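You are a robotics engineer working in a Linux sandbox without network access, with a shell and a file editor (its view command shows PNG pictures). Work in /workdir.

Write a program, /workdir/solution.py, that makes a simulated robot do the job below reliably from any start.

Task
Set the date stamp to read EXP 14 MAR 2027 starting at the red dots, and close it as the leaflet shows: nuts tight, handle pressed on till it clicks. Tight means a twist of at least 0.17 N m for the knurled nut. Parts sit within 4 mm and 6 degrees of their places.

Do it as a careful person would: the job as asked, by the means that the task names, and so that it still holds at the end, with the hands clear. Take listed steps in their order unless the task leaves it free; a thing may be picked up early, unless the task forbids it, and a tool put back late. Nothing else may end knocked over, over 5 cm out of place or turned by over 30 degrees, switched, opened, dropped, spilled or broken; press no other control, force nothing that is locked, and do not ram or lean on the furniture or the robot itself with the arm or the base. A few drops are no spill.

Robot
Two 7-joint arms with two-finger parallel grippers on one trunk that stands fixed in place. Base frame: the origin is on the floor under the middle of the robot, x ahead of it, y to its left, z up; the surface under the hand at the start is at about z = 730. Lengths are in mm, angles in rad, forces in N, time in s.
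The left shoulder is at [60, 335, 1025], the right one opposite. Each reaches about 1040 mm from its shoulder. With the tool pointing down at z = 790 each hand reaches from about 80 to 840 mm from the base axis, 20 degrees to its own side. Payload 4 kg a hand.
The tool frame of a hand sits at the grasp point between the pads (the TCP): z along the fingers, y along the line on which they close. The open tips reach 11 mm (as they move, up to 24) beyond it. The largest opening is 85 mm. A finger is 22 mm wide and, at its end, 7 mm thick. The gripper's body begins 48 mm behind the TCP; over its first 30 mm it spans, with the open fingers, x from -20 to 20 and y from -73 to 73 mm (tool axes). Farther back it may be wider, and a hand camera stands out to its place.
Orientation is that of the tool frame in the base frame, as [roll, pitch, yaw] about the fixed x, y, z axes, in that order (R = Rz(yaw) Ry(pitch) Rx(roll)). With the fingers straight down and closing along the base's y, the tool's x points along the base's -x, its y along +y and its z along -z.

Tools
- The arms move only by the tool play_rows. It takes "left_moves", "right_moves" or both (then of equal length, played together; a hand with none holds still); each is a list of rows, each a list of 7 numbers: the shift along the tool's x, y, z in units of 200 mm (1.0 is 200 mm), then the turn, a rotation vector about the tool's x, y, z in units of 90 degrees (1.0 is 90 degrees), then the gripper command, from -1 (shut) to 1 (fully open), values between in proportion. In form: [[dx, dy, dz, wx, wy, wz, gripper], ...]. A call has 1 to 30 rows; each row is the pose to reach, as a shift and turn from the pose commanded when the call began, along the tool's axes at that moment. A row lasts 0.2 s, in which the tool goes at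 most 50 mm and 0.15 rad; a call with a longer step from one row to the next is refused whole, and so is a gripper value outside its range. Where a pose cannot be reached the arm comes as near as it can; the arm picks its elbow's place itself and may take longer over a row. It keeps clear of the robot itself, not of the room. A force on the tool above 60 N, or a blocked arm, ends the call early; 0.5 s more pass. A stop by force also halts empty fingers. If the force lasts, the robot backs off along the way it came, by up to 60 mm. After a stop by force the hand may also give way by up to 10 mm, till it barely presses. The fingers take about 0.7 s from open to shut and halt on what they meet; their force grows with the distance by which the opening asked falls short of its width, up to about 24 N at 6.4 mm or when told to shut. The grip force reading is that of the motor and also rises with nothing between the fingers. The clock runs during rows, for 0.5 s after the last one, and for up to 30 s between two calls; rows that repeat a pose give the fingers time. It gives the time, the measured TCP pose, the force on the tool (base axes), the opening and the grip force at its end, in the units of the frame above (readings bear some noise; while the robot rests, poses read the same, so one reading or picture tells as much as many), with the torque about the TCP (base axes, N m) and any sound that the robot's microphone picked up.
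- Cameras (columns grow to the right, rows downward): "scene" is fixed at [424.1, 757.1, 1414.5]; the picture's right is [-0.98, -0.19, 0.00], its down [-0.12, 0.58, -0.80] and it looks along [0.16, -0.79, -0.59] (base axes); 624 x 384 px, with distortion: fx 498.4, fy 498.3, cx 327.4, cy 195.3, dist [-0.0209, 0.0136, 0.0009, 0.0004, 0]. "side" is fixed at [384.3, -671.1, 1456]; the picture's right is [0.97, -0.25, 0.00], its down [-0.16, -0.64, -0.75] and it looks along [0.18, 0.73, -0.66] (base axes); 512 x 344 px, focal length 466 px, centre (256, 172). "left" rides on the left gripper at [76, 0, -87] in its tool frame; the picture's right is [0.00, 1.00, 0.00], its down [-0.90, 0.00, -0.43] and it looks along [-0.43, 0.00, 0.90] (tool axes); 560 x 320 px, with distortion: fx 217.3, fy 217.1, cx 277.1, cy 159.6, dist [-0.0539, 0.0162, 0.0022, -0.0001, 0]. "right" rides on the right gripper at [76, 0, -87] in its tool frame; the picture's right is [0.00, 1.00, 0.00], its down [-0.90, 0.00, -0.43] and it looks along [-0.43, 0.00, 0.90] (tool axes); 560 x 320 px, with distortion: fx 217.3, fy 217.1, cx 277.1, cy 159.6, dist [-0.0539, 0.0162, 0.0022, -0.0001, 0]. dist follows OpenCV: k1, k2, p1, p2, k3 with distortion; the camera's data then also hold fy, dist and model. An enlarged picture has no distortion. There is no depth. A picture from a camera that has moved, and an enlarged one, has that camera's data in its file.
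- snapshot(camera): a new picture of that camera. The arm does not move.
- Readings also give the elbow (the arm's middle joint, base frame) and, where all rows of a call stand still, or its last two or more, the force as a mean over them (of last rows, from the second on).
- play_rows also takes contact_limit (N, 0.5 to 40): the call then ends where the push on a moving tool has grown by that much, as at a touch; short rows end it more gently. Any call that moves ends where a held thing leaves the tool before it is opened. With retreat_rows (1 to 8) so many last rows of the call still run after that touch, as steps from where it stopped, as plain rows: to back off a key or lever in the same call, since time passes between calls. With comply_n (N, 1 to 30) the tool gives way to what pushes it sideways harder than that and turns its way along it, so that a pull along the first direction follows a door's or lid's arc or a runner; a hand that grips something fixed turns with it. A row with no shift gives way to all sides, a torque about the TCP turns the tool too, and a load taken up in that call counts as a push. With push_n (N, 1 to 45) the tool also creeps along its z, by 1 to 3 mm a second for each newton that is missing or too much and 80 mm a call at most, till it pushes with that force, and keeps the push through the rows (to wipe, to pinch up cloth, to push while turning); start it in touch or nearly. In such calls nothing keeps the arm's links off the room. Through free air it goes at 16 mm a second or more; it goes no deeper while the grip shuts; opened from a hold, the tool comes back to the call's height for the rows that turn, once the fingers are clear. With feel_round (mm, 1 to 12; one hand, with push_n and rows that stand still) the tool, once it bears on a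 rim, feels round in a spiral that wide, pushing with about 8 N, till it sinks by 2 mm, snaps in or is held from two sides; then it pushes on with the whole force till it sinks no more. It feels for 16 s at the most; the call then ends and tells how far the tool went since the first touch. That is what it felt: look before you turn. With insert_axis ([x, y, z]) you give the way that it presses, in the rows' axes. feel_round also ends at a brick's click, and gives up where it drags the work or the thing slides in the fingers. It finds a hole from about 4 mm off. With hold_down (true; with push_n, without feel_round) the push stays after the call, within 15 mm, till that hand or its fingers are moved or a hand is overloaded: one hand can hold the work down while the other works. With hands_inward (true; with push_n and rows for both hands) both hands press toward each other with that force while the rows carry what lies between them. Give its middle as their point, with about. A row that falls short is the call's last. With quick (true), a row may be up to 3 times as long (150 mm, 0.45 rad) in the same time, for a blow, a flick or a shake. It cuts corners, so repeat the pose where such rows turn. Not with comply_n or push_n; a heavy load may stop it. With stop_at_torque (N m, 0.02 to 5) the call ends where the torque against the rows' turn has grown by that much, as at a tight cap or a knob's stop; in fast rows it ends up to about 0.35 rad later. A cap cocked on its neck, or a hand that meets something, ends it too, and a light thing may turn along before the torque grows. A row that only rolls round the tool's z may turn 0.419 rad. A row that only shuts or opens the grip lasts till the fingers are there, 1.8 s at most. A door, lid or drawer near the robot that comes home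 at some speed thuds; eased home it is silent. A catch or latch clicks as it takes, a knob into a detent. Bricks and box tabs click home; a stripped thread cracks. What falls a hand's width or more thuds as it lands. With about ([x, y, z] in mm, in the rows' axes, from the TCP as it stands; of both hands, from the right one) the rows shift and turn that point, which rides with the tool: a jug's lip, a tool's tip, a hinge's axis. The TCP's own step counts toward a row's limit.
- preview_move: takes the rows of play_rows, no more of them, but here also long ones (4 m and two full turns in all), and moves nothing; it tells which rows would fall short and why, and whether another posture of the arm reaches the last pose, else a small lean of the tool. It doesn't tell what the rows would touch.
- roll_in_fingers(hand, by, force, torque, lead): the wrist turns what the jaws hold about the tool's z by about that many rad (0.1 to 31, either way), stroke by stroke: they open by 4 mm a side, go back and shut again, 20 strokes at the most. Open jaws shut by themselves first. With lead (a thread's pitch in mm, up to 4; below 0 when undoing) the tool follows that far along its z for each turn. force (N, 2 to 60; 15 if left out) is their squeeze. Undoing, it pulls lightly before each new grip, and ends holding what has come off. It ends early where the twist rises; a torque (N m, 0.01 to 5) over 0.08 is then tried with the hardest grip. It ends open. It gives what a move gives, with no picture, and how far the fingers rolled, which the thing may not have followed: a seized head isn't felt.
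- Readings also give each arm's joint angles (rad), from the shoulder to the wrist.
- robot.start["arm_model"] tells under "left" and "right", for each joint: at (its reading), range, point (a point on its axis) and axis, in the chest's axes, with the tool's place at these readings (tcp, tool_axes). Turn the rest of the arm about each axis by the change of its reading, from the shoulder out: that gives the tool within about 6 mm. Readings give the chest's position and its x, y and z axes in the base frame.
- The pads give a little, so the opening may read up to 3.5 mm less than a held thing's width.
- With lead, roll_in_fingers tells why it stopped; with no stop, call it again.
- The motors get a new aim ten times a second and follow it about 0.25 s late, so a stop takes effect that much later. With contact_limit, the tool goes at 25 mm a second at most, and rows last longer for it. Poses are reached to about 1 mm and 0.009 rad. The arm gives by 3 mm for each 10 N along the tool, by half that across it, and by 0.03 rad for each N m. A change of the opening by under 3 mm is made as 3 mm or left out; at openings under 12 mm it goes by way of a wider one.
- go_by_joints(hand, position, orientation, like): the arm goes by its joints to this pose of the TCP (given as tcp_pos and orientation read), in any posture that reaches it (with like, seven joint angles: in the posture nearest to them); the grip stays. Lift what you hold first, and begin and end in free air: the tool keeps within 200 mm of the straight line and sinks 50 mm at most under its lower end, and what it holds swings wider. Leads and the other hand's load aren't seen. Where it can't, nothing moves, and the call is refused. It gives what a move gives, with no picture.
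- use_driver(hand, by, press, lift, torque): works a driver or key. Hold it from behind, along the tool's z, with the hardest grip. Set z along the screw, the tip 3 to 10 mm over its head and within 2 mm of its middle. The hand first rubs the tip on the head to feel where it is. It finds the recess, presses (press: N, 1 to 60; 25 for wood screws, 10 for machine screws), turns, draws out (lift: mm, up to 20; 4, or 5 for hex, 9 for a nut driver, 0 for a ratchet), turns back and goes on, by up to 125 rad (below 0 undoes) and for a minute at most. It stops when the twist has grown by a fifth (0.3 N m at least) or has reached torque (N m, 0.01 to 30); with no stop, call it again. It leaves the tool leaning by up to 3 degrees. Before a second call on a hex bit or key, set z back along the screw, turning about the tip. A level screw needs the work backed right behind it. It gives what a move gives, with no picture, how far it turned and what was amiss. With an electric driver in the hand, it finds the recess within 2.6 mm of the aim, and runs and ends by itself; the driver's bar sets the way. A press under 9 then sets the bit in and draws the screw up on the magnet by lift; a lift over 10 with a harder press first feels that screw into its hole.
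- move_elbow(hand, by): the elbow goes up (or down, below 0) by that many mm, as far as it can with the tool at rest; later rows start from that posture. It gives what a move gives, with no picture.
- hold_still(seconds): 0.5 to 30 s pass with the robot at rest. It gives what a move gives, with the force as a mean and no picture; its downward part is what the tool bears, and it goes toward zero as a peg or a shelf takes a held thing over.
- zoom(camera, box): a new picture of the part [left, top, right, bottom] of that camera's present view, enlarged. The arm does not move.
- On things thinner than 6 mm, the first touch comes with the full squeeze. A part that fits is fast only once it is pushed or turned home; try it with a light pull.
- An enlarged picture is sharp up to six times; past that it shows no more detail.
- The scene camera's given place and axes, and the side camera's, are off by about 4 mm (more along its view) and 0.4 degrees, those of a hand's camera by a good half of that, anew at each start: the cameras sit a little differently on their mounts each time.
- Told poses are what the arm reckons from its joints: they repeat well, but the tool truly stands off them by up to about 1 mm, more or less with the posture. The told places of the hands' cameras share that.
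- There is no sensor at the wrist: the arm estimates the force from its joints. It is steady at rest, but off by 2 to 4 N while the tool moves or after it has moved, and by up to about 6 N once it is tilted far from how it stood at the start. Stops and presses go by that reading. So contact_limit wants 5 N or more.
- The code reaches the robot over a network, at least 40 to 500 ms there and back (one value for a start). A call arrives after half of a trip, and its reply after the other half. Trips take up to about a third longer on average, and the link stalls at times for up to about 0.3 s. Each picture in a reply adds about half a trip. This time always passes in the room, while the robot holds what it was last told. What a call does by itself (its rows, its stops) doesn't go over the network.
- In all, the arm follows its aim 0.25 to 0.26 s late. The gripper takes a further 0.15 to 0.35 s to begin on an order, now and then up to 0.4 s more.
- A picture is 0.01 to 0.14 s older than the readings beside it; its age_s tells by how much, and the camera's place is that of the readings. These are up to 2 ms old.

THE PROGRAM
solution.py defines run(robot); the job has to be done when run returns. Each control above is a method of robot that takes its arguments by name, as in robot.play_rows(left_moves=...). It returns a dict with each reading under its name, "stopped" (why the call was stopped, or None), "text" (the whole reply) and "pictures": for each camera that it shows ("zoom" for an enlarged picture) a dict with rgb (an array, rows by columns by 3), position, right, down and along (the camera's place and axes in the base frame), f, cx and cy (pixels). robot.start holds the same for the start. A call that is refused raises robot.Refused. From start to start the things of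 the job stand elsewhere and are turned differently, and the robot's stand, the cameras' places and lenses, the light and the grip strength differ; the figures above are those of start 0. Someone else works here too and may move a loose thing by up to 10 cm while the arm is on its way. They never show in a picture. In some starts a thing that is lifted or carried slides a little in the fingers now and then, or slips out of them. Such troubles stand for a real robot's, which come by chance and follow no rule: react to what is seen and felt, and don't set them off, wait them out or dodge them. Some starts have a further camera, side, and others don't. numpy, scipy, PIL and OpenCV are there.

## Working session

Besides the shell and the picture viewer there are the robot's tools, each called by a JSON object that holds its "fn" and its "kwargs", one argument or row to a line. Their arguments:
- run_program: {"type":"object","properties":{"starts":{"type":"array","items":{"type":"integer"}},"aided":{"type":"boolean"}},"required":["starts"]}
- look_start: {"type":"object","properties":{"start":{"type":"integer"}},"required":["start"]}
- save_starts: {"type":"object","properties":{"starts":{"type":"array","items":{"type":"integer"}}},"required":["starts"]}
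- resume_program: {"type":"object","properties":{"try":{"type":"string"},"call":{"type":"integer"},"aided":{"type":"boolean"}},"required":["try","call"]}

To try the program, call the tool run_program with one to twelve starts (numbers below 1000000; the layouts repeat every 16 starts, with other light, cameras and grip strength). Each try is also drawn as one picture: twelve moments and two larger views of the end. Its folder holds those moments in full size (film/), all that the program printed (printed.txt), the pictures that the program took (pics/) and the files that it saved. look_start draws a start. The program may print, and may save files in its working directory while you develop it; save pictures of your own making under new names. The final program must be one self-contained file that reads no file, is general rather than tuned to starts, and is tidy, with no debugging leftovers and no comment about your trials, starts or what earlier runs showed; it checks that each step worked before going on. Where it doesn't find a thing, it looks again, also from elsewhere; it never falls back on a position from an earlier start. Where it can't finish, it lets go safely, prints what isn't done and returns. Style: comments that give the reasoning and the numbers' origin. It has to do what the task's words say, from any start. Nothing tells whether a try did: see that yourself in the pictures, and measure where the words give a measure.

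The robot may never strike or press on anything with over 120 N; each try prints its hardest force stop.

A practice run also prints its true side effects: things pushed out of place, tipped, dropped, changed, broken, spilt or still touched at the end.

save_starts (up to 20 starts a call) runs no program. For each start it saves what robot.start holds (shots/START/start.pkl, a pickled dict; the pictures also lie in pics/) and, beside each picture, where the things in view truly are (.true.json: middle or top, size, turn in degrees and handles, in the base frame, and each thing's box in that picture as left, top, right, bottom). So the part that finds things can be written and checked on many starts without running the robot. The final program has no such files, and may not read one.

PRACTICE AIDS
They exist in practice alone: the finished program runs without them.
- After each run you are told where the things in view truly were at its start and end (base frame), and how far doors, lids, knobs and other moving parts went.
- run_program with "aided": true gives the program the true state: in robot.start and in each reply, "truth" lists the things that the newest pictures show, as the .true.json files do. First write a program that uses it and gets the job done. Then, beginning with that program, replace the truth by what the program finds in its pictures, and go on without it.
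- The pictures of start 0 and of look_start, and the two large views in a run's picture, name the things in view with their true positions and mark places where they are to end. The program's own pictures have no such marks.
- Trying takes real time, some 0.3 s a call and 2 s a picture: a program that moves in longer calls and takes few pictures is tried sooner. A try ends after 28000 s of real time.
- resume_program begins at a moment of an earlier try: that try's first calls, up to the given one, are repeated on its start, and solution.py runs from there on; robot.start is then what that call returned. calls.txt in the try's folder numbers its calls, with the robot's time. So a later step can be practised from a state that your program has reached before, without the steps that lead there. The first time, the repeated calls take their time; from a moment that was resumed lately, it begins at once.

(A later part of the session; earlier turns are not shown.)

```bash
cd /workdir && cat src/30_arm.py src/40_picture.py src/45_fitting.py
```

```text
# ---------------------------------------------------------------- the arms

OPEN = 85.0
START_HEIGHT = 730.0             # of the table, by the task
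WRIST = 309.4                    # TCP to the point where the wrist's axes meet (from the arm model)
UPPER_ARM, FOREARM = 420.8, 314.4
REACH = 731.0                    # shoulder to wrist; 4 mm short of the straight arm
LIFT = 50.0                      # takes a part from the board to over the tops of all the others
CAMERA = np.array([75.6, 0, -86.2])   # in the tool frame
CAMERA_TILT = rad(25.5)          # its line of sight leans this much towards the fingers
MOUNT_ERROR = np.array([2, 2, 4, 0.005, 0.005, 0.005])   # how far its told pose is off, by the task


def fingertip(opening):
    """How far the tips reach beyond the TCP: they ride on 57 mm links, 11 mm when open."""
    return min(24.5, np.sqrt(57.2 ** 2 - (opening / 2 - 4.9) ** 2) - 32)


def finger_boxes(opening):
    """Pad, its backing, knuckle and links of the finger on the +y side, as measured in pictures of them."""
    tip, inner = fingertip(opening), opening / 2
    return [((-11, inner, tip - 38), (11, inner + 7.5, tip)),
            ((-7, inner + 7.5, tip - 38), (7, inner + 14.5, tip - 6)),
            ((-15, inner + 2, tip - 55), (15, inner + 30, tip - 40)),
            ((-18, 20, -90), (18, max(62, inner + 30), tip - 65))]


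def hand_boxes(opening):
    """The hand in the tool frame: corners of boxes, each with a safety margin. That is small at the pads,
    which have to come close to things."""
    finger = [(*box, margin) for box, margin in zip(finger_boxes(opening), (1, 1, 4, 7))]
    return [*finger, *(((x0, -y1, z0), (x1, -y0, z1), margin) for (x0, y0, z0), (x1, y1, z1), margin in finger),
            ((-18, -24, -80), (18, 24, -50), 4),            # palm
            ((-55, -19, -120), (-35, 19, -83), 7),          # box opposite the camera
            ((68, -21, -115), (99, 21, -84), 7),            # camera
            ((40, -45, -162), (78, 45, -143), 10)]          # housing on the wrist


@lru_cache(maxsize=None)
def hand_balls(opening):
    """The outline of hand and wrist in the tool frame. The larger the margin, the fewer balls it takes."""
    return np.vstack([*(balls(shell(low, high, 5 + 2.6 * margin), margin) for low, high, margin in hand_boxes(opening)),
                      balls([(0, 0, z) for z in (-115, -145, -180, -215)], 47),
                      balls([(0, 0, z) for z in (-260, -WRIST)], 68)])


class Arm:
    """One arm: its kinematics, its last readings and the plain moves."""

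    def __init__(self, link, name):
        self.link, self.name = link, name
        self.side = 1 if name == "left" else -1
        start = link.robot.start
        model = start["arm_model"][name]
        chest = pose(np.array(start["chest axes"]).T, start["chest position"])
        self.zero, self.limits = np.array(model["at"]), np.array(model["range"])
        self.points = carry(chest, model["point"])
        self.axes = unit(np.array(model["axis"]) @ chest[:3, :3].T)
        self.tool = chest @ pose(Rotation.from_matrix(np.array(model["tool_axes"]).T).as_matrix(), model["tcp"])
        self.shoulder = np.r_[self.points[0, 0], self.points[1, 1:]]
        self.lens = {key: start["pictures"][name][key] for key in ("f", "cx", "cy", "rgb")}
        self.start = self.now
        self.order = self.now        # the pose last commanded, from which rows count
        self.opening = OPEN          # the opening last commanded
        self.mount = np.eye(4)       # the camera's true pose in its told pose
        self.held = None             # the Thing in the fingers, its pose in the tool frame
        self.grasp = None            # the Grasp it was taken in
        self.aloft = self.now[2, 3]  # the height at which it last was in free air
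        self.barred = []             # poses not to be tried again

    def read(self, what):
        return np.array(self.link.last[f"{self.name}_{what}"], float)

    @property
    def now(self):
        return pose(Rotation.from_euler("xyz", self.read("orientation")).as_matrix(), self.read("tcp_pos"))

    @property
    def width(self):
        return float(self.read("width"))

    def forward(self, joints):
        """The tool's pose and each joint's point and axis at these joint angles."""
        t, points, axes = np.eye(4), [], []
        for point, axis, angle in zip(self.points, self.axes, joints - self.zero):
            points.append(carry(t, point))
            axes.append(t[:3, :3] @ axis)
            step = turn(axis, angle)
            step[:3, 3] = point - step[:3, :3] @ point
            t = t @ step
        return t @ self.tool, np.array(points), np.array(axes)

    def stretch(self, t):
        return np.linalg.norm(carry(t, (0, 0, -WRIST)) - self.shoulder)

    def posture(self, t, reach=REACH):
        """Joint angles that reach t with the elbow up and room left in every joint, or None."""
        stretch = self.stretch(t)
        if not 300 < stretch < reach or any(gap(t, other) < 25 and np.linalg.norm(six(inv(t) @ other)[3:]) < 0.4
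                                            for other in self.barred):
            return None
        way = carry(t, (0, 0, -WRIST)) - self.shoulder
        bend = np.arccos(min(0.995, (stretch ** 2 - UPPER_ARM ** 2 - FOREARM ** 2) / (2 * UPPER_ARM * FOREARM)))
        lift = (np.arctan2(np.hypot(*way[:2]), way[2])
                - np.arctan2(FOREARM * np.sin(bend), UPPER_ARM + FOREARM * np.cos(bend)))
        free = [0, 1, 3, 4, 5, 6]
        for swivel in (-0.3, 0.35, -0.95):     # swinging the elbow shifts the last joint's dead zone
            q = np.array([-self.side * np.arctan2(way[1], way[0]), lift, swivel, bend, 0, np.pi - lift - bend, 0])
            tool, _, axes = self.forward(q)
            left = inv(tool) @ t
            q[6] = np.arctan2(left[1, 0] - left[0, 1], left[0, 0] + left[1, 1]) * np.sign(axes[6] @ tool[:3, 2])
            for _ in range(25):
                tool, points, axes = self.forward(q)
                # 300 mm per rad weighs turns like shifts
                miss = np.r_[at(t) - at(tool), 300 * cv2.Rodrigues(t[:3, :3] @ tool[:3, :3].T)[0].ravel()]
                if np.linalg.norm(miss) < 0.5:
                    q = wrap(q)
                    room = np.minimum(q - self.limits[:, 0], self.limits[:, 1] - q)
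                    # a nearly straight wrist (sixth joint) would swing round in small moves
                    if (room > (0.1, 0.1, 0.1, 0.02, 0.5, 0.1, 0.2)).all() and q[5] > 0.3:
                        return q
                    break
                slope = np.vstack([np.cross(axes, at(tool) - points).T, 300 * axes.T])[:, free]
                step = np.linalg.solve(slope.T @ slope + 25 * np.eye(6), slope.T @ miss)
                q[free] += step * min(1, 0.5 / np.abs(step).max())
        return None

    def outline(self, joints, opening, loaded=True):
        """Balls round hand, load and forearm at these joint angles."""
        tool, points, _ = self.forward(joints)
        load = [moved(self.held.pose, self.held.kind.balls)] if self.held and loaded else []
        hand = moved(tool, np.vstack([hand_balls(round(opening)), *load]))
        return np.vstack([hand, balls(np.linspace(points[3], points[5], 6), 60)])

    def play(self, poses, **options):
        """Play one row for each of these poses (base frame); returns the reply."""
        rows = [six(inv(self.order) @ t) / (200, 200, 200, np.pi / 2, np.pi / 2, np.pi / 2) for t in poses]
        rows = [[*map(float, row), 2 * self.opening / OPEN - 1] for row in rows]
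        reply = self.link.call("play_rows", **{self.name + "_moves": rows}, **options)
        # after a stop, a push or a row that fell short the arm is not where the rows said
        lost = reply["stopped"] or "push_n" in options or gap(self.now, poses[-1]) > 12
        self.order = self.now if lost else poses[-1]
        self.check_hold()
        return reply

    def roll(self, angle, torque, lead):
        """Turn what is between the fingers stroke by stroke. Returns how far they turned and why they stopped."""
        reply = self.link.call("roll_in_fingers", hand=self.name, by=float(angle), torque=torque, lead=lead)
        self.order, self.opening = self.now, self.width
        return float(reply["fingers rolled"]), reply["stopped"] or ""

    @property
    def holding(self):
        # the pads give by up to 3.5 mm
        return self.held is not None and self.width > self.grasp.width - 4

    def check_hold(self):
        if self.held and not self.holding:
            raise Missed(f"the {self.held.kind.name} left the fingers")

    def line(self, goal, step=20.0, rest=0, **options):
        """Go straight to goal by step mm a row, then stay for rest rows."""
        way = six(inv(self.order) @ goal)
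        count = int(np.clip(np.ceil(max(np.linalg.norm(way[:3]) / step, np.linalg.norm(way[3:]) / 0.1)), 1, 30 - rest))
        return self.play([self.order @ nudge(way * (k + 1) / count) for k in range(count)] + [goal] * rest, **options)

    def steer(self, goal, step=20.0, **options):
        """Like line, but making up for what the last move missed by. Friction keeps the tool up to
        1.5 mm off its order, and steadily so while it moves one way."""
        return self.line(goal @ inv(self.now) @ self.order, step, **options)

    def slide(self, way, step=20.0, **options):
        return self.line(shift(*way) @ self.order, step, **options)

    def set_fingers(self, opening):
        """Open or shut; a row that does nothing else lasts till the fingers are there."""
        if opening != self.opening:
            self.opening = opening
            self.play([self.order] * 2)
        return self.width

    def swing(self, goal, joints, halvings=2):
        """Go to a pose by the joints. With a load the robot refuses some wide swings, but takes their halves."""
        try:
            reply = self.link.call("go_by_joints", hand=self.name, position=at(goal).tolist(), like=joints.tolist(),
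                                   orientation=Rotation.from_matrix(goal[:3, :3]).as_euler("xyz").tolist())
        except self.link.robot.Refused:
            if not halvings:
                raise
            middle = (self.read("joint angles") + joints) / 2
            self.swing(self.forward(middle)[0], middle, halvings - 1)
            return self.swing(goal, joints, halvings - 1)
        self.order, self.aloft = self.now if reply["stopped"] else goal, self.now[2, 3]
        self.check_hold()
        if reply["stopped"]:
            raise Missed(f"the {self.name} arm was stopped on its way")

    def camera(self, tool=None):
        """The camera's pose (picture's right, its down, line of sight) with the tool at this pose."""
        tool = self.now if tool is None else tool
        return tool @ shift(*CAMERA) @ turn(Y, -CAMERA_TILT) @ turn(Z, np.pi / 2) @ self.mount

    def picture(self, point, span):
        """An enlarged picture round a point, at least span mm high there if the lens allows."""
        lens = self.lens
        height, width = lens["rgb"].shape[:2]
        x, y, depth = carry(inv(self.camera()), point)
        half = np.array([width, height]) / 2 / np.clip(height * depth / (lens["f"] * span), 1, 6)
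        centre = np.clip((lens["cx"] + lens["f"] * x / depth, lens["cy"] + lens["f"] * y / depth),
                         half, (width, height) - half)
        box = np.rint(np.r_[centre - half, centre + half]).astype(int).tolist()
        data = self.link.robot.zoom(camera=self.name, box=box)["pictures"]["zoom"]
        self.link.keep(self, data)  #DBG
        return Picture(data, self)


class Link:
    """The robot, its latest readings and what its microphone has heard."""

    def __init__(self, robot):
        self.robot, self.last = robot, robot.start
        self.sounds = []
        self.calls, self.pics, self.logf = 0, 0, open("log.txt", "w", buffering=1)  #DBG

    def call(self, control, **arguments):
        self.last = getattr(self.robot, control)(**arguments)
        self.sounds += re.findall(r"heard: (.*)", self.last["text"])
        self.note(control, arguments)  #DBG
        return self.last
#DBG<

    def note(self, control, a):
        self.calls += 1
        r = self.last
        h = a.get("hand") or ("left" if "left_moves" in a else "right")
        o = {k: v for k, v in a.items() if k not in ("left_moves", "right_moves", "hand", "position", "like", "orientation")}
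        extra = [l for l in r["text"].split("\n") if not l.startswith(("left_", "right_", "chest", "clock", "left joints", "right joints"))]
        self.log(f"  [{self.calls}] {r['clock']} {control} {h} {o or ''} p{r[h + '_tcp_pos']} F{r[h + '_contact_force']} T{r[h + '_torque']} w{r[h + '_width']} g{r[h + '_grip_force']}", r["stopped"] or "", *extra)

    def log(self, *a):
        print(*a, file=self.logf)

    def keep(self, arm, data):
        import pickle
        self.calls += 1
        self.pics += 1
        d = dict(data)
        d["rgb"] = cv2.imencode(".png", data["rgb"])[1]
        pickle.dump(dict(data=d, hand=arm.name, tool=arm.now, mount=arm.mount, opening=float(arm.read("width")), truth=self.last.get("truth"), held=arm.held and (arm.held.kind.name, arm.held.pose)), open(f"p{self.calls:04d}.pkl", "wb"))
        self.log(f"  [{self.calls}] picture {arm.name} f{data['f']}")
#DBG>




# ---------------------------------------------------------------- pictures

def ramp(value, low, high):
    """-1 at low, 1 at high, straight in between."""
    return np.clip(2 * (value - low) / (high - low) - 1, -1, 1)


class Picture:
    """An enlarged (so undistorted) picture from a hand's camera."""

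    def __init__(self, data, arm):
        self.arm, self.tool, self.opening = arm, arm.now, arm.width
        self.told = pose(Rotation.from_matrix(np.array([data["right"], data["down"], data["along"]]).T).as_matrix(),
                         data["position"])
        self.f, self.centre = data["f"], np.array([data["cx"], data["cy"]])
        self.rgb = cv2.GaussianBlur(data["rgb"].astype(np.float32), (0, 0), 0.9)
        self.size = np.array(self.rgb.shape[1::-1])

    @property
    def camera(self):
        return self.told @ self.arm.mount

    def pixels(self, points):
        seen = carry(inv(self.camera), points)
        return self.centre + self.f * seen[..., :2] / np.maximum(seen[..., 2:], 1)

    def point(self, pixels, z):
        """Where the rays through these pixels meet the height z."""
        rays = np.insert((pixels - self.centre) / self.f, 2, 1, axis=-1) @ self.camera[:3, :3].T
        return at(self.camera) + rays * (z - self.camera[2, 3]) / np.minimum(rays[..., 2:], -1e-3)

    def scale(self, point):
        """Pixels per mm at a point."""
        return self.f / carry(inv(self.camera), point)[..., 2]

    def inside(self, points, margin=3):
        pixels = self.pixels(points)
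        return ((pixels > margin) & (pixels < self.size - margin)).all(-1)

    def shows(self, points, margin=3):
        """Which points lie in the picture and above the fingers, which rise from its lower edge."""
        x, _, z = np.moveaxis(carry(inv(self.tool), points) - CAMERA, -1, 0)
        return self.inside(points, margin) & (-x < 0.53 * z)      # the tips' corners stand at 0.58

    @staticmethod
    def sample(image, pixels):
        flat = pixels.reshape(-1, pixels.shape[-2], 2).astype(np.float32)
        values = cv2.remap(image, flat[..., 0], flat[..., 1], cv2.INTER_LINEAR, borderMode=cv2.BORDER_CONSTANT)
        return values.reshape(pixels.shape[:-1] + image.shape[2:])

    @cached_property
    def tones(self):
        """Redness, blueness and brightness as logarithms against the green mat, which takes out the
        camera's colour cast and exposure. The mat is the greenest large area."""
        r, g, b = np.moveaxis(np.log(self.rgb + 4), -1, 0)
        tones = np.dstack([r - g, b - g, g])
        lit = tones[::4, ::4][g[::4, ::4] > np.log(30)]
        other = lit[:, :2].max(1)
        mat = np.median(lit[other <= np.percentile(other, 8)], 0)
        for _ in range(4):
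            mat = np.median(lit[np.abs(lit - mat)[:, :2].sum(1) < 0.12], 0)
        return tones - mat

    def hidden(self, points, boxes):
        """Which points have one of these boxes in the 45 mm between them and the camera."""
        sight = points[:, None] + unit(at(self.camera) - points)[:, None] * np.arange(3, 46, 3)[:, None]
        return np.any([(box.distance(sight) < 1).any(1) for box in boxes] + [np.zeros(len(points), bool)], 0)

    def match(self, edges, t, reach, hiders):
        """For the edge points in view (rows of place and direction), the strongest colour step across
        each, within reach mm. Returns the points, the pixels found and the way across in mm per pixel."""
        points = carry(t, edges[:, :3])
        keep = self.inside(points, 6) & ~self.hidden(points, hiders)
        keep[keep] = self.free[tuple(self.pixels(points[keep]).astype(int).T[::-1])]
        if not keep.any():
            return np.zeros((0, 3)), np.zeros((0, 2)), np.zeros((0, 2))
        edges, scale, pixels = edges[keep], self.scale(points[keep]), self.pixels(points[keep])
        along = unit(self.pixels(carry(t, edges[:, :3] + 0.1 * edges[:, 3:])) - pixels)
        across = along[:, ::-1] * (1, -1)
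        far = np.ceil(max(2, reach * scale.mean())) + 1
        steps = np.arange(-far, far + 0.1, 0.5)
        lines = pixels[:, None] + steps[:, None] * across[:, None]
        colours = sum(self.sample(self.rgb, lines + k * along[:, None]) for k in (-1.5, 0, 1.5))
        rise = np.linalg.norm(colours[:, 2:] - colours[:, :-2], axis=2)
        peak = np.clip(rise.argmax(1), 1, len(steps) - 4)
        before, top, after = (rise[np.arange(len(peak)), peak + k] for k in (-1, 0, 1))
        between = np.clip((before - after) / np.minimum(2 * (before - 2 * top + after), -1e-6), -1, 1)
        return edges[:, :3], pixels + (steps[peak + 1] + between / 2)[:, None] * across, across / scale[:, None]

    @cached_property
    def votes(self):
        """For each colour, how well each pixel fits it, from -1 to 1. The ramps lie between the clusters
        of (redness, blueness): mat (0, 0), greys (0.26, 0.1), wood (0.41, -0.3), brass (0.47, -0.8),
        red (1.4, -0.05) and the mat through the plate (0.03, 0.055)."""
        red, blue, light = np.moveaxis(self.tones, -1, 0)
        least = np.minimum.reduce
        grey = least([ramp(red, 0.08, 0.2), ramp(red, 0.5, 0.38), ramp(blue, -0.12, 0)])
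        white = ramp(self.rgb.min(2), 170, 200)           # so bright that the camera cuts off its colour
        dark = least([grey, ramp(light, 0.05, -0.2)])
        black = least([ramp(light, -1, -1.3), ramp(red, 0.6, 0.45)])      # darker than shadows, whatever it mirrors
        glare = least([ramp(light, 0.45, 0.65), ramp(blue, 0, -0.2)])
        glass = ramp(cv2.GaussianBlur(blue, (0, 0), 1), 0.005, 0.05)
        return self.free * np.array([
            least([ramp(red, 0.2, 0.08), -white]),
            least([ramp(blue, -0.05, -0.2), ramp(blue, -0.7, -0.5), ramp(red, 0.15, 0.3), ramp(red, 0.8, 0.6)]),
            least([np.maximum.reduce([ramp(blue, -0.35, -0.6), glare, np.minimum(white, 0)]), ramp(red, 0.85, 0.65)]),
            least([ramp(red, 0.5, 0.85), ramp(blue + 0.2 * red, -0.06, 0.04)]),       # not orange
            dark, np.maximum(dark, black), np.maximum(grey, white), glass], np.float32)

    def outline(self, boxes, margin=0.0):
        """The pixels that these boxes cover."""
        mask = np.zeros(self.size[::-1], np.uint8)
        for box in boxes:
            corners = carry(box.pose, shell(-box.half - margin, box.half + margin, 40))
            corners = corners[carry(inv(self.camera), corners)[:, 2] > 10]       # those in front of the lens
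            if len(corners) > 2:
                cv2.fillConvexPoly(mask, cv2.convexHull(np.rint(self.pixels(corners)).astype(np.int32)), 1)
        return mask > 0

    @cached_property
    def free(self):
        """The pixels that the hand's own fingers leave free."""
        return ~self.outline([Box(self.tool @ side, *box, margin) for side in (np.eye(4), turn(Z, np.pi))
                              for box, margin in zip(finger_boxes(self.opening), (0.5, 1.5, 4, 4))])

    def overlap(self, skin, poses, votes):
        """For each pose of a skin, the sum of the votes over the pixels it covers, and their number."""
        local = inv(self.camera) @ poses
        turned = local[:, :3, :3].transpose(0, 2, 1)
        points = skin[:, :3] @ turned + local[:, None, :3, 3]
        area = np.maximum(0, -((skin[:, 3:6] @ turned) * points).sum(-1)) * self.f ** 2 / points[..., 2] ** 3
        pixels = self.centre + self.f * points[..., :2] / points[..., 2:]
        area *= ((pixels > 0) & (pixels < self.size - 1)).all(-1)
        pixels[..., 1] += skin[:, 6] * self.size[1]        # the colours' maps are read as one tall picture
        return (area * self.sample(votes.reshape(-1, self.size[0]), pixels)).sum(1), area.sum(1)

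    def brightness(self, point):
        """The picture in grey, as soft at this point as the label sheets are (0.5 mm)."""
        return cv2.GaussianBlur(self.rgb.mean(2), (0, 0), np.sqrt(max(0.1, (0.5 * self.scale(point)) ** 2 - 1.5)))


# ---------------------------------------------------------------- fitting models to pictures
# Each fit starts from a guess and varies it by a shift and a rotation vector about the guess's origin.
# spread gives the six likely sizes of that change (0 holds one fixed), along the given axes.

def varied(guess, axes, changes):
    """The guess under one change of six numbers, or under each of many."""
    changes = np.asarray(changes, float)
    result = np.broadcast_to(guess, changes.shape[:-1] + (4, 4)).copy()
    result[..., :3, :3] = Rotation.from_rotvec(changes[..., 3:] @ axes.T).as_matrix() @ guess[:3, :3]
    result[..., :3, 3] += changes[..., :3] @ axes.T
    return result


def fit_edges(pictures, edges, guess, spread, reaches, axes=np.eye(3), hiders=(), calibrate=None):
    """Lay a model's edges on the pictures' colour edges, looking ever less far (reaches, mm) for them.
    If calibrate is an arm, the mount of its camera is fitted too.
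    Returns the pose and the share of the edges in view that fit; chance alone gives a quarter."""
    spread = np.r_[spread, MOUNT_ERROR if calibrate else []]
    mount = six(calibrate.mount) / MOUNT_ERROR if calibrate else []
    x = np.r_[np.zeros(6), mount]

    def misses(x):
        if calibrate:
            calibrate.mount = nudge((x * spread)[6:])
        t = varied(guess, axes, (x * spread)[:6])
        return np.concatenate([((picture.pixels(carry(t, points)) - found) * across).sum(1)
                               for picture, points, found, across in matches])

    for reach in reaches:
        now = varied(guess, axes, (x * spread)[:6])
        matches = [(picture, *picture.match(edges, now, reach, hiders)) for picture in pictures]
        if sum(len(match[1]) for match in matches) < 12:
            return guess, 0.0
        # Stray matches are levelled off. Neighbouring points share their error, so each counts as
        # 0.6 mm off, and as 2 mm among the many of a calibration.
        soft, error = max(0.16, reach / 4), 2 if calibrate else 0.6
        x = least_squares(lambda x: np.r_[np.arctan(misses(x) / soft) * soft / error, x], x, max_nfev=15).x
    fitted = varied(guess, axes, (x * spread)[:6])
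    matches = [(picture, *picture.match(edges, fitted, 1.5, hiders)) for picture in pictures]
    return fitted, np.mean(np.abs(misses(x)) < 0.45)


def standard(values):
    values = values - values.mean(-1, keepdims=True)
    return values / np.maximum(np.linalg.norm(values, axis=-1, keepdims=True), 1e-3)


def evened(sheet):
    """A label's cells against the paper round them, which takes out the fingers' shadows.
    The rim is left out, as it blends with whatever is next to the block."""
    paper = cv2.morphologyEx(sheet, cv2.MORPH_CLOSE, np.ones((5, 5)))
    return standard((sheet / (paper + 1e-3))[2:-2, 1:-1].ravel())


def fit_label(pictures, kind, guess, spread, axes=np.eye(3)):
    """Lay a block's label on the pictures. Returns the block's pose and the mean correlation."""
    spread, label = np.array(spread, float), evened(kind.label)
    images = [picture.brightness(at(guess)) for picture in pictures]

    def misses(x):
        points = carry(varied(guess, axes, x * spread), kind.label_points).reshape(*kind.label.shape, 3)
        return np.concatenate([evened(picture.sample(image, picture.pixels(points))) - label
                               for picture, image in zip(pictures, images)])

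    x = np.zeros(6)
    for step in (0.25, 0.15, 0.1, 0.05, 0.05, 0.03, 0.03, 0.02):     # Gauss-Newton with ever finer differences
        slope = np.array([misses(x + step * e) - misses(x - step * e) for e in np.eye(6)[spread > 0]]) / (2 * step)
        free = x[spread > 0]
        x[spread > 0] -= np.linalg.solve(slope @ slope.T + 1e-3 * np.eye(len(free)), slope @ misses(x) + 1e-3 * free)
    return varied(guess, axes, x * spread), 1 - (misses(x) ** 2).sum() / (2 * len(pictures))


def climb(score, guess, spread, axes, rounds, count=96):
    """The pose that scores most. Each round tries many poses and narrows down on the best twelve."""
    random = np.random.default_rng(0)
    middle, scatter = np.zeros(6), np.diag(spread)
    for _ in range(rounds):
        tries = middle + random.standard_normal((count, len(scatter))) @ scatter
        best = tries[np.argsort(score(varied(guess, axes, tries)))[-12:]]
        middle, scatter = best.mean(0), np.vstack([(best - middle) / np.sqrt(12) * 0.85, 0.3 * scatter])
    return varied(guess, axes, middle)


def fit_skin(views, skin, guess, spread, axes=np.eye(3), rounds=10):
    """Move a skin to where it gathers the most votes; views are pairs of a picture and its votes.
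    Returns the pose, its votes and their mean."""
    t = climb(lambda poses: sum(picture.overlap(skin, poses, votes)[0] for picture, votes in views),
              guess, spread, axes, rounds)
    total, area = sum(np.ravel(picture.overlap(skin, t[None], votes)) for picture, votes in views)
    return t, total, total / max(area, 1)


def likeness(picture, kind, poses):
    """For each pose of a block, the correlation of the picture with its whole label, rim and all."""
    points = kind.label_points @ poses[:, :3, :3].transpose(0, 2, 1) + poses[:, None, :3, 3]
    return standard(picture.sample(picture.brightness(at(poses[0])), picture.pixels(points))) @ standard(kind.label.ravel())


def refit(pictures, kind, guess, spread, axes=np.eye(3)):
    """A part's exact pose near a guess, as a Thing, or None if the pictures do not show it there."""
    spread = np.array(spread, float)
    if kind.label is not None:
        t, match = fit_label(pictures, kind, guess, spread / 2, axes)
        if match < 0.9:       # too far off for that: search more widely first
            guess = climb(partial(likeness, pictures[0], kind), guess, 1.5 * spread, axes, 6, 800)
            t, match = max((t, match), fit_label(pictures, kind, guess, spread / 2, axes), key=lambda fit: fit[1])
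        return Thing(kind, t, match) if match > 0.83 else None
    views = [(picture, picture.votes) for picture in pictures]
    t, _, match = fit_skin(views, kind.matt(guess), guess, spread, axes, 14)
    edges = kind.edges(guess)
    if edges is None:
        return Thing(kind, t, match) if match > 0.25 else None
    # mirror-like brass, the dark nut and the clear plate show their edges better than their colours
    t, share = max((fit_edges(pictures, edges, start, spread, reaches, axes)
                    for start, reaches in product((guess, t), ((3.5, 2, 1, 0.7), (1.5, 1, 0.7)))), key=lambda fit: fit[1])
    return Thing(kind, t, share) if share > 0.42 else None
```

```bash
cd /workdir && cat src/50_finding.py src/60_grasps.py src/70_bench.py
```

```text
# ---------------------------------------------------------------- finding things

FLAT = (1, 1, 0, 0, 0, 1)             # a standing thing shifts sideways and turns about the vertical


def patches(picture, mask, z, least, most):
    """The middles at height z of the connected patches of a mask that are least to most mm^2 large."""
    count, _, stats, middles = cv2.connectedComponentsWithStats(mask.astype(np.uint8))
    points = picture.point(middles[1:count], z)
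    areas = stats[1:count, cv2.CC_STAT_AREA] / picture.scale(points) ** 2
    order = np.argsort(-areas)
    return points[order][(least < areas[order]) & (areas[order] < most)]


def find_frame(picture, z):
    """The frame's pose, tried in every direction from each red spot, or None."""
    poses = np.array([shift(*spot) @ turn(Z, rad(angle)) @ shift(94, side)
                      for spot in patches(picture, picture.votes[RED] > 0, z, 20, 260)
                      for angle in range(0, 360, 4) for side in (-12, 12)])
    if len(poses):
        votes, _ = picture.overlap(FRAME_SKIN, poses, picture.votes)
        t, _, match = fit_skin([(picture, picture.votes)], FRAME_SKIN, poses[votes.argmax()], (4, 4, 0, 0, 0, 0.04))
        if match > 0.45:
            return t
    return None


@lru_cache(maxsize=None)
def label_bank():
    """Every label at every turn of 5 degrees on 37 x 37 mm: (name, turn), pattern and the cells it covers."""
    keys, patterns, masks = [], [], []
    for name, label in LABELS.items():
        for angle in range(0, 360, 5):
            middle = (np.array(label.shape[::-1]) - 1) / 2
            warp = cv2.getRotationMatrix2D(tuple(middle), angle, 1)
            warp[:, 2] += 18 - middle
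            mask = cv2.warpAffine(np.ones_like(label), warp, (37, 37)).ravel() > 0.7
            pattern = cv2.warpAffine(label, warp, (37, 37), borderMode=cv2.BORDER_REPLICATE).ravel()
            pattern = (pattern - pattern[mask].mean()) * mask
            keys.append((name, rad(angle)))
            patterns.append(unit(pattern))
            masks.append(mask)
    return keys, np.array(patterns, np.float32), np.array(masks, np.float32)


def label_guesses(picture, frame):
    """Where labels may face up: for each place, the three best guesses of kind and pose."""
    top = frame @ shift(z=BOARD + 33)
    corners = carry(inv(top), picture.point(picture.size * np.array([(0, 0), (0, 1), (1, 0), (1, 1)]), top[2, 3]))
    low, high = np.maximum(corners.min(0)[:2], SEARCHED[0]), np.minimum(corners.max(0)[:2], SEARCHED[1])
    if (high - low).min() < 30:
        return
    # the picture as from straight above, 1 mm to a cell
    x, y = np.meshgrid(np.arange(low[0] - 18, high[0] + 18), np.arange(high[1] + 18, low[1] - 18, -1))
    points = carry(top, np.dstack([x, y, 0 * x]))
    image = picture.sample(picture.brightness(points[len(x) // 2, x.shape[1] // 2]), picture.pixels(points))
    # only where thin dark strokes lie on something bright is it worth comparing
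    paper = cv2.morphologyEx(image, cv2.MORPH_CLOSE, np.ones((6, 6)))
    ink = cv2.blur(paper - image, (11, 11)) / (cv2.blur(paper, (11, 11)) + 10)
    grey = cv2.blur(picture.sample(picture.votes[GREY], picture.pixels(points)), (9, 9))
    printed = picture.sample(picture.outline([leaflet(frame)]).astype(np.float32), picture.pixels(points)) > 0
    rows, columns = np.nonzero(((ink > 0.07) & (grey > 0.5) & picture.shows(points) & ~printed)[18:-18, 18:-18])
    if not len(rows):
        return
    keys, patterns, masks = label_bank()
    windows = np.lib.stride_tricks.sliding_window_view(image, (37, 37))[rows, columns].reshape(len(rows), -1)
    strength = np.sqrt(np.maximum(windows ** 2 @ masks.T - (windows @ masks.T) ** 2 / masks.sum(1), 1e3))
    scores, places = windows @ patterns.T / strength, points[rows + 18, columns + 18]
    while scores.max() > 0.55:
        near = np.linalg.norm(places - places[scores.max(1).argmax()], axis=1)
        guesses = []
        for _ in range(3):
            row, k = np.unravel_index(np.where(near[:, None] < 9, scores, 0).argmax(), scores.shape)
            name, angle = keys[k]
            guesses.append((BLOCKS[name], shift(*places[row] - 16.5 * Z) @ turn(Z, heading(frame) + angle)))
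            scores[np.ix_(near < 9, [key[0] == name and np.cos(key[1] - angle) > 0.8 for key in keys])] = 0
        scores[near < 11] = 0
        yield guesses


def showing(pictures, kind, t):
    """Whether the pictures together show all of a part; of the long plate, nearly all."""
    seen = np.any([picture.shows(carry(t, kind.balls[:, :3])) for picture in pictures], 0)
    return seen.mean() >= (0.85 if kind is PLATE else 1)


def find_blocks(pictures, frame):
    """The blocks whose labels face up."""
    found = []
    for picture in pictures:
        for guesses in label_guesses(picture, frame):
            t = guesses[0][1]
            if any(gap(t, thing.pose) < 11 for thing in found) or not showing([picture], *guesses[0]):
                continue
            # a block beside the board stands lower, so farther along the line of sight
            lower = picture.point(picture.pixels(at(t) + 16.5 * Z), frame[2, 3] + TABLE + 33) - 16.5 * Z
            drop = shift(*lower - at(t)) if floor(frame, lower) < frame[2, 3] + BOARD else np.eye(4)
            fits = [(kind, *fit_label([picture], kind, drop @ guess, (1, 1, 0, 0, 0, 0.07))) for kind, guess in guesses]
            # the 0 has no underline: only its place within the rim tells which way up it is
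            kind, t, match = max(fits, key=lambda fit: fit[2] + 0.3 * likeness(picture, fit[0], fit[1][None])[0])
            if match > 0.86 and not any(gap(t, thing.pose) < 11 for thing in found):
                found.append(Thing(kind, t, match))
    return found


# the colour by which each kind is spotted and the least and most mm^2 of it that it can show
SIGNS = ((RED, [HANDLE], 500, 3000), (BRASS, [WEDGE], 100, 1200), (DARK, [NUT], 170, 1100),
         (WOOD, TIPPED, 130, 1800), (GLASS, [PLATE], 1500, 9000))


def opened(votes, least=0.0):
    """Where the votes are for a colour, without specks and thin lines."""
    return cv2.morphologyEx((votes > least).astype(np.uint8), cv2.MORPH_OPEN, np.ones((3, 3)))


def find_things(pictures, frame, known):
    """All loose things that these pictures show, but for those known to be there."""
    found = [thing for thing in find_blocks(pictures, frame) if all(gap(thing.pose, old.pose) > 8 for old in known)]
    views = [(picture, picture.votes * ~picture.outline(stamp_frame(frame) + [leaflet(frame)], 1.5)) for picture in pictures]
    for picture, votes in views:       # the grey table is bluer than the mat, too
        votes[GLASS] *= on_board(frame, picture.point(np.indices(picture.size).T, frame[2, 3] + BOARD))

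    def explain(thing):
        """A thing's pixels have no say about any other."""
        for picture, votes in views:
            votes[:, picture.outline(thing.boxes(), 1.5)] = 0

    for thing in found + known:
        explain(thing)
    for (colour, kinds, least, most), (picture, votes) in product(SIGNS, views):
        # a bluish sheen on the mat can join up with the plate, so that is also spotted by its surest votes alone
        masks = [opened(votes[colour], sure) for sure in ((0.95, 0) if colour == GLASS else (0,))]
        z = frame[2, 3] + BOARD + kinds[0].half.min()
        for point in np.vstack([patches(picture, mask, z, least, most) for mask in masks]):
            place = carry(inv(frame), point)[:2]
            searched = (SEARCHED[0] < place).all() and (place < SEARCHED[1]).all()
            if searched and all(gap(shift(*point), thing.pose) > 12 for thing in found):
                thing = fit_part(views, kinds, [np.r_[point[:2], floor(frame, point)]])
                # the robot's dark foot shows beyond the table's edge, but a nut has something lighter all round it
                if thing and (colour != DARK or on_board(frame, point) or picture.sample(
                        picture.votes[BLACK], picture.pixels(circle(at(thing.pose), 19, 24)[:, :3])).mean() < -0.7):
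                    found.append(thing)
                    explain(thing)
    return found


def find_on_stamp(pictures, frame, fitted, kind):
    """A part of this kind that has dropped onto the stamp, or None. It may lie at any height there,
    which takes pictures from several sides."""
    colour, kinds, least, most = next(sign for sign in SIGNS if kind in sign[1] or kind.label is not None and sign[1] is TIPPED)
    alike = [box for thing in fitted if thing.kind is kind or colour in thing.kind.skin[:, 6] for box in thing.boxes()]
    alike += stamp_frame(frame)[3:] if colour == WOOD else []       # the cradle
    views = [(picture, picture.votes * ~picture.outline(alike + [leaflet(frame)], 1)) for picture in pictures]
    picture, votes = views[0]
    found = []
    for point in patches(picture, opened(votes[colour]), frame[2, 3] + TYPE_TOP, least, 1.3 * most):
        if on_frame(frame, point, 30):
            spots = [picture.point(picture.pixels(point), frame[2, 3] + z + 12) - 12 * Z for z in range(-18, 36, 5)]
            found.append(fit_part(views, [other for other in kinds if other.half[0] == kind.half[0]], spots))
    return max((thing for thing in found if thing and thing.match > 0.4), key=lambda thing: thing.match, default=None)


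def nut_pose(picture, t, before):
    """A nut's pose t, turned over if need be, as its outline is much the same either way round.
    The collar of a nut on its head shows from above as a ring some 15 % darker than the faces beside it.
    A nut on its side is taken to point as it did before."""
    over = t @ turn(X, np.pi)
    if not on_end(t):
        return t if t[:3, 2] @ before[:3, 2] > 0 else over
    middles = at(t) + cells((-2.5, -2.5, 6.5), (2.5, 2.5, 6.5), 0.4)[:, None]
    inner, ring, outer = (picture.sample(picture.rgb.mean(2), picture.pixels(middles + circle(0, radius, 24)[:, :3]))
                          for radius in COLLAR + np.array([-1.5, -0.1, 1.5]))
    darker = np.median(1 - ring / np.maximum(1, np.minimum(inner, outer)), axis=1).max()
    picture.arm.link.log("collar", round(float(darker), 3))  #DBG
    return t if (darker > 0.04) == (t[2, 2] < 0) else over


def wedge_pose(pictures, t):
    """How a wedge at about the pose t lies, and the share of its edges that fit. Its four faces are too alike
    in size for the colours' votes, so their outlines are tried."""
    bottom = t[2, 3] - WEDGE.settled(t)[2, 3]
    pixel, yaw = pictures[0].pixels(at(t) + (t[2, 3] - bottom) * Z), heading(t @ inv(WEDGE.settled(t)))
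    fits = []
    for (rest, edges), quarters in product(zip(WEDGE.rests, WEDGE.tops), range(4)):
        x, y, _ = pictures[0].point(pixel, bottom + 2 * rest[2, 3])
        guess = shift(x, y, bottom) @ turn(Z, yaw + quarters * np.pi / 2) @ rest
        fits.append(fit_edges(pictures, edges, guess, (2, 2, 2 * (len(pictures) > 1), 0, 0, 0.1), (3.5, 2, 1, 0.7)))
    pictures[0].arm.link.log("faces", np.array([fit[1] for fit in fits]).round(2).tolist())  #DBG
    return max(fits, key=lambda fit: fit[1])


def fit_part(views, kinds, spots):
    """The part of one of these kinds, lying in whichever way on one of the spots, that fits the votes best."""
    views = [view for view in views if view[0].shows(spots[0] + kinds[0].half[0] * np.array([X, -X, Y, -Y])).any()]
    if not views:
        return None
    fits = []
    for kind in kinds:
        size = kind.half.max()
        for rest in kind.rests:
            poses = np.array([shift(*spot) @ turn(Z, rad(angle)) @ rest for spot in spots for angle in range(0, 360, 10)])
            votes = sum(picture.overlap(kind.matt(rest), poses, votes)[0] for picture, votes in views)
            guess, spread = poses[votes.argmax()], (size / 3, min(size / 3, 8), 0, 0, 0, min(0.15, 8 / size))
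            fits.append((kind, *fit_skin(views, kind.matt(rest), guess, spread, level(guess @ inv(rest))[:3, :3], 7)))
    # shadows and reflections blur the outline, so a nut or wedge counts as tipped only if that fits clearly better
    kind, t, _, _ = max(fits, key=lambda fit: fit[2] * (1.2 if fit[0].tops and lean(fit[1]) < 0.1 else 1))
    if not showing([picture for picture, _ in views], kind, t):
        return None
    t, _, match = fit_skin(views, kind.matt(t), t, (1.5, 1.5, 0, 0, 0, 1.5 / kind.half.max()))
    return Thing(kind, t, match) if match > (0.4 if kind is PLATE else 0.2) else None


# ---------------------------------------------------------------- grasps

class Grasp:
    """The tool's pose in a part's axes, the width between the pads and how safe the hold is (about 0 to 1).
    fits: whether the part can go into the stamp in this grasp."""

    def __init__(self, t, width, merit, fits):
        self.pose, self.width, self.merit, self.fits = t, width, merit, fits


def cover(points, is_line, tip, spare):
    """How well a pad covers these points of a part (tool frame, 1 mm apart): 10 mm of a line or 200 mm^2 of a face
    hold it fully. The pad has to reach spare mm beyond a line on both sides, or it squeezes the round part out."""
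    x, _, z = (points[:, None] + np.outer((-1, 1), spare)).T
    return min(1, ((np.abs(x) < 11) & (z < tip - 0.5)).all(0).sum() / (10 if is_line else 200))


@lru_cache(maxsize=None)
def grasps(kind):
    """The grasps of a kind: from all round each closing line, more or less deep and off the middle."""
    result = []
    angles = [0, 180, *np.outer((4, 10, 20, 30, 45, 55, 65, 78, 90, 102, 115, 125, 135, 150), (1, -1)).ravel()]
    offsets = list(product((0, -5.5, 5.5), (-5, -2, 1, 3.5, 7, 12)))
    # a leaning hand gets at the low nut and at the handle's foot with a corner of the pads only
    offsets += {NUT: [(-8, 2.5), (8, 2.5)], HANDLE: [(-7, 5), (7, 5)]}.get(kind, [])
    for side, (closing, width, low, high) in enumerate(kind.sides):
        touch, is_line, tip = cells(low, high, 1), low[0] == high[0], fingertip(width)
        hand = [(Box(np.eye(4), low, high), margin) for low, high, margin in hand_boxes(width + 4)]
        lever = np.linalg.norm(carry(closing, touch.mean(0)) - kind.skin[:, :3].mean(0))
        for flip, angle, (aside, deep) in product((0,) if len(kind.spins) > 1 else (0, 180), angles, offsets):
            t = shift(*touch.mean(0)) @ aimed(flip, angle) @ shift(aside, 0, deep - tip)
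            held, amply = (cover(carry(inv(t), touch), is_line, tip, is_line * spare * t[0, :3]) for spare in (2.5, 5))
            # a line should cross the pad's middle, and the camera has to look down on the stamp
            fits = (side == 0 and abs(angle) <= kind.slant and angle >= -30 and held > 0.55
                    and not (is_line and aside and angle < 45))
            t = closing @ t
            itself = carry(inv(t), kind.skin[:, :3])
            if held > 0.4 and all(box.distance(itself).min() > margin + 0.5 for box, margin in hand):
                result.append(Grasp(t, width, held + 0.3 * amply * is_line - abs(aside) / 50 - lever / 100, fits))
    return result


def tool_lean(t):
    """Angle between the fingers and straight down."""
    return np.pi - lean(t)


def usable(kind, t):
    """The grasps of a part at this pose that close level and come from above, the best first."""
    return usable_with(kind, tuple(t[2, :3].round(3)))


@lru_cache(maxsize=256)
def usable_with(kind, up):
    ups = np.array([up, np.multiply(up, (-1, -1, 1)) if kind is NUT else up])      # a nut may as well lie rolled over
    leans = {grasp: np.arccos(np.clip(-ups @ grasp.pose[:3, 2], -1, 1).max()) for grasp in grasps(kind)
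             if abs(grasp.pose[:3, 1] @ up) < 0.2}
    return sorted((grasp for grasp in leans if leans[grasp] < rad(57)), key=lambda grasp: 2 * leans[grasp] - grasp.merit)


def backed(t, by):
    return t @ shift(z=-by)


def hover(tool):
    """Where the hand waits before it takes a part and after it has left one."""
    return raised(backed(tool, 20), LIFT - 20)


def reach_for(arm, kind, grasp, t, boxes, gaps, lift=LIFT):
    """A tool pose from which this arm takes or leaves a part at pose t in this grasp without touching
    any of the boxes, and the opening to come or go with (gaps: the room beside the pads to try); or None."""
    spins = kind.spins if on_end(t) else kind.spins[::max(1, len(kind.spins) // 2)]
    tools = [tool for tool in t @ spins @ grasp.pose if tool[2, 2] < 0 and arm.stretch(raised(tool, lift)) < REACH]
    # the last joint has most room when the camera is on the side away from the shoulder
    tools.sort(key=lambda tool: -tool[:2, 0] @ (at(tool) - arm.shoulder)[:2])
    near = [box for box in boxes if box.distance(at(t)) < 160]
    for tool in tools:
        if clearance(moved(tool, hand_balls(grasp.width)), near) < 0:
            if tool_lean(tool) > 0.1 and clearance(moved(tool, hand_balls(grasp.width)), near[:1]) < 0:
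                return None           # it is the table that is in the way, and no other turn helps
            continue
        # open fingers have to pass a round part at its widest
        for opening in max(grasp.width, kind.round * round(2 * kind.half[0])) + 2 * np.array(gaps):
            swept = np.vstack([moved(place, hand_balls(opening)) for place in
                               (tool, backed(tool, 10), backed(tool, 20), raised(tool, 15))])
            if clearance(swept, near) >= 0:
                postures = [arm.posture(place) for place in (tool, raised(tool, lift), raised(hover(tool), lift - LIFT))]
                if all(joints is not None for joints in postures) and clearance(arm.outline(postures[0], opening, False), boxes) >= 0:
                    return tool, opening
                break
    return None


# ---------------------------------------------------------------- moving about and looking

MARGIN = 2.5                     # kept from loose things, whose places are known to about 2 mm


class Bench:
    """The two arms and what is known of the work: the frame, the loose things and those fitted."""

    def __init__(self, robot):
        self.link = Link(robot)
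        self.arms = [Arm(self.link, "left"), Arm(self.link, "right")]
        self.active = None            # one arm works at a time while the other waits in its parking place
        self.frame = None
        self.things, self.fitted = [], []
        self.margin = MARGIN

    def by_turn(self):
        """The arms, the one that is at work first."""
        return sorted(self.arms, key=lambda arm: arm is not self.active)

    def unbar(self):
        for arm in self.arms:
            arm.barred = []

    def room(self):
        """What the whole arm has to keep clear of."""
        if self.frame is not None:
            return [Box(self.frame, (-1500, WALL, -800), (1500, WALL + 200, 1200)), leaflet(self.frame, 6),
                    Box(np.eye(4), (-200, -450, 0), (140, 450, 1080))]                 # the robot's own trunk
        # nothing is seen yet: stay above the leaflet's height, and go out no farther than to park or turn round
        left, right = (max(540, abs(arm.start[1, 3]) + 170) for arm in self.arms)
        return [Box(np.eye(4), *corners) for corners in (((150, -900, 0), (1500, 900, START_HEIGHT + 280)),
                                                         ((-500, left, 0), (1500, 1500, 2000)),
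                                                         ((-500, -1500, 0), (1500, -right, 2000)))]

    def obstacles(self, but=()):
        """What the fingers have to keep clear of, the table first."""
        return [Box(self.frame, (-700, -500, -200), (700, 600, TABLE + 1.5)),
                Box(self.frame, (*BOARD_SIZE[0], TABLE), (*BOARD_SIZE[1], BOARD + 1.5)),
                *stamp_frame(self.frame, 1.5), *self.room(),
                *(box for thing in self.fitted for box in thing.boxes()),
                *(box for thing in self.things if thing not in but for box in thing.boxes(self.margin))]

    def skyline(self):
        """What to stay above on the way: the height of a standing block anywhere, and all that is taller."""
        if self.frame is None:
            return self.room()
        top = self.frame[2, 3] + BOARD + 38
        return [Box(np.eye(4), (100, -900, 0), (1500, 900, top)), *self.room(),
                *(box for box in stamp_frame(self.frame, 5)[1:3]),
                *(box for thing in self.things + self.fitted for box in thing.boxes(4)
                  if carry(box.pose, shell(-box.half, box.half, 1e3))[:, 2].max() > top)]

    def parking(self, arm):
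        return shift(370, arm.side * 400, START_HEIGHT + 440) @ aimed(180 + arm.side * 10, 0)

    def park(self, arm):
        self.travel(arm, self.parking(arm))
        self.active = None

    def travel(self, arm, goal):
        """Go to a pose in free air by the joints, over higher poses where the direct way is not clear."""
        if self.active not in (None, arm):
            self.park(self.active)
        self.active = arm
        boxes, start = self.skyline(), arm.read("joint angles")

        def above(t, by):
            """Higher, and nearer to the shoulder as far as the reach wants it."""
            inward = unit((arm.shoulder - at(t)) * (1, 1, 0))
            return next((higher for back in range(0, 200, 20)
                         if arm.stretch(higher := shift(*back * inward + by * Z) @ t) < REACH - 10), t)

        def room(joints):
            return clearance(arm.outline(joints, arm.width), boxes)

        def clear(a, b):
            least = min(0, room(a) - 1, room(b) - 1)      # the ends have been checked against the things themselves
            return all(room(joints) >= least for joints in np.linspace(a, b, int(np.abs(b - a).max() / 0.06) + 2))

        up, over = above(arm.now, 50), above(goal, 50)
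        high, high_over = above(arm.now, 150), above(goal, 150)
        routes = [[], [up], [over], [up, over], [high, high_over]]
        if not arm.held:          # a load stays low and over the table
            routes.append([up, high, self.parking(arm), high_over, over])
        for route in routes:
            postures = [arm.posture(t) for t in route + [goal]]
            if any(joints is None for joints in postures) or any(room(joints) < 0 for joints in postures[:-1]):
                continue
            if all(map(clear, [start] + postures, postures)):
                try:
                    for t, joints in zip(route + [goal], postures):
                        arm.swing(t, joints)
                    return
                except self.link.robot.Refused as refusal:
                    self.link.log("refused", refusal)  #DBG
                    start = arm.read("joint angles")
        arm.barred.append(goal)
        raise Blocked(f"the {arm.name} arm found no clear way")

    def go_look(self, point, distance, arm=None, yaw=0, tilt=15):
        """Bring a camera to this distance from a point, as nearly as can be with the given tilt and yaw
        (from facing away from the shoulder); at tilt 15 it looks straight down. Returns the arm."""
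        views = []
        for other, turned, tilted, farther in product([arm] if arm else self.arms, range(-150, 180, 30),
                                                      range(-5, 60, 10), (0, 60)):
            away = np.degrees(np.arctan2(*(point - other.shoulder)[1::-1]))
            axes = aimed(30 * round(away / 30) + 180 + turned, tilted)
            sight = carry(axes, (-np.sin(rad(15)), 0, np.cos(rad(15))))      # the middle of the view above the fingers
            t = shift(*point - (distance + farther) * sight - carry(axes, CAMERA)) @ axes
            cost = abs(tilted - tilt) + abs(turned - yaw) / 6 + farther / 4 + 14 * (self.active not in (None, other))
            views.append((cost + other.stretch(t) / 1000, other, t))
        for _, other, t in sorted(views, key=lambda view: view[0]):
            joints = other.posture(t, REACH - 10)
            if joints is not None and clearance(other.outline(joints, other.width), self.skyline()) > 5:
                try:
                    self.travel(other, t)
                    return other
                except Blocked:
                    continue
        raise Trouble("a place on the board cannot be looked at")

    def find_frame(self):
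        """Find the frame, then learn from several views of it how each hand's camera really sits."""
        for arm in self.arms:
            arm.slide((0, 0, START_HEIGHT + 420 - arm.now[2, 3]), 40)
        for arm in self.arms:
            self.park(arm)
        for x, y in ((640, 0), (640, 220), (640, -220), (450, 0)):
            point = np.array([x, y, START_HEIGHT + 30])
            picture = self.go_look(point, 460, tilt=25).picture(point, 430)
            self.frame = find_frame(picture, point[2])
            if self.frame is not None:
                break
        else:
            raise Trouble("the stamp's frame was not found")
        views, heights = {arm: [] for arm in self.by_turn()}, []
        for arm, pictures in views.items():
            # opposite turns tell the camera's offset from the frame's place, opposite tilts tell the heights
            for distance, yaw, tilt in ((200, -90, 45), (290, -30, 15), (170, 30, 15), (200, 90, 45)):
                self.go_look(at(self.frame), distance, arm, yaw, tilt)
                pictures += [arm.picture(carry(self.frame, (x, 0, 10)), span) for x, span in ((0, 170), (-85, 85), (85, 85))]
            self.frame, share = fit_edges(pictures, FRAME_EDGES, self.frame, (5, 5, 8, 0, 0, 0.05),
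                                          (6, 5, 3, 2, 1, 1, 0.7), calibrate=arm)
            self.link.log("frame", arm.name, at(self.frame).round(2), np.degrees(heading(self.frame)).round(2), share, (six(arm.mount) * (1, 1, 1, 1e3, 1e3, 1e3)).round(2))  #DBG
            if share < 0.5:
                raise Trouble(f"the frame does not look as it should to the {arm.name} camera")
            heights.append(self.frame[2, 3])
        # the height is the least certain figure, so both cameras are made to agree on the mean
        self.frame = level(self.frame, np.mean(heights))
        for arm, pictures in views.items():
            fit_edges(pictures, FRAME_EDGES, self.frame, (2, 2, 0, 0, 0, 0.01), (2.5, 1.5, 1, 0.7), calibrate=arm)

    def take_stock(self, pictures):
        """Bring the list of loose things up to date with these pictures."""
        found = find_things(pictures, self.frame, self.fitted)

        def gone(old):
            votes, area = sum(np.ravel(picture.overlap(old.kind.matt(old.pose), old.pose[None], picture.votes)) for picture in pictures)
            # near the board's edge the height may have been mistaken, so only the place on the table counts
            return (any(gap(level(old.pose, 0), level(new.pose, 0)) < 13 for new in found)
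                    or showing(pictures, old.kind, old.pose) and votes < -0.3 * area)

        self.things = [old for old in self.things if not gone(old)] + found
        self.link.log("stock", *[f"{t.kind.name}{at(t.pose).round().astype(int).tolist()}/{np.degrees(lean(t.pose)):.0f}:{t.match:.2f}" for t in found])  #DBG
        return found

    def survey(self, places):
        """Look down on each of these places (x, y in the frame's axes) that is not yet well seen."""
        pictures = []
        for place in places:
            point = carry(self.frame, (*place, 0))
            patch = point + shell((-75, -75, 0), (75, 75, 0), 75)
            if not pictures or not np.any([picture.shows(patch) for picture in pictures], 0).all():
                pictures.append(self.go_look(point, 340).picture(point, 230))
        self.take_stock(pictures)

    def survey_board(self, offset=0):
        rows = [[(x + offset, y + offset / 2) for y in (-150, -25, 100)] for x in (-270, -135, 0, 135, 270)]
        places = [place for k, row in enumerate(rows) for place in row[::(-1) ** k]]
        self.survey(places if gap(self.frame @ shift(-100), self.arms[self.active is self.arms[1]].now)
                    < gap(self.frame @ shift(100), self.arms[self.active is self.arms[1]].now) else places[::-1])
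```

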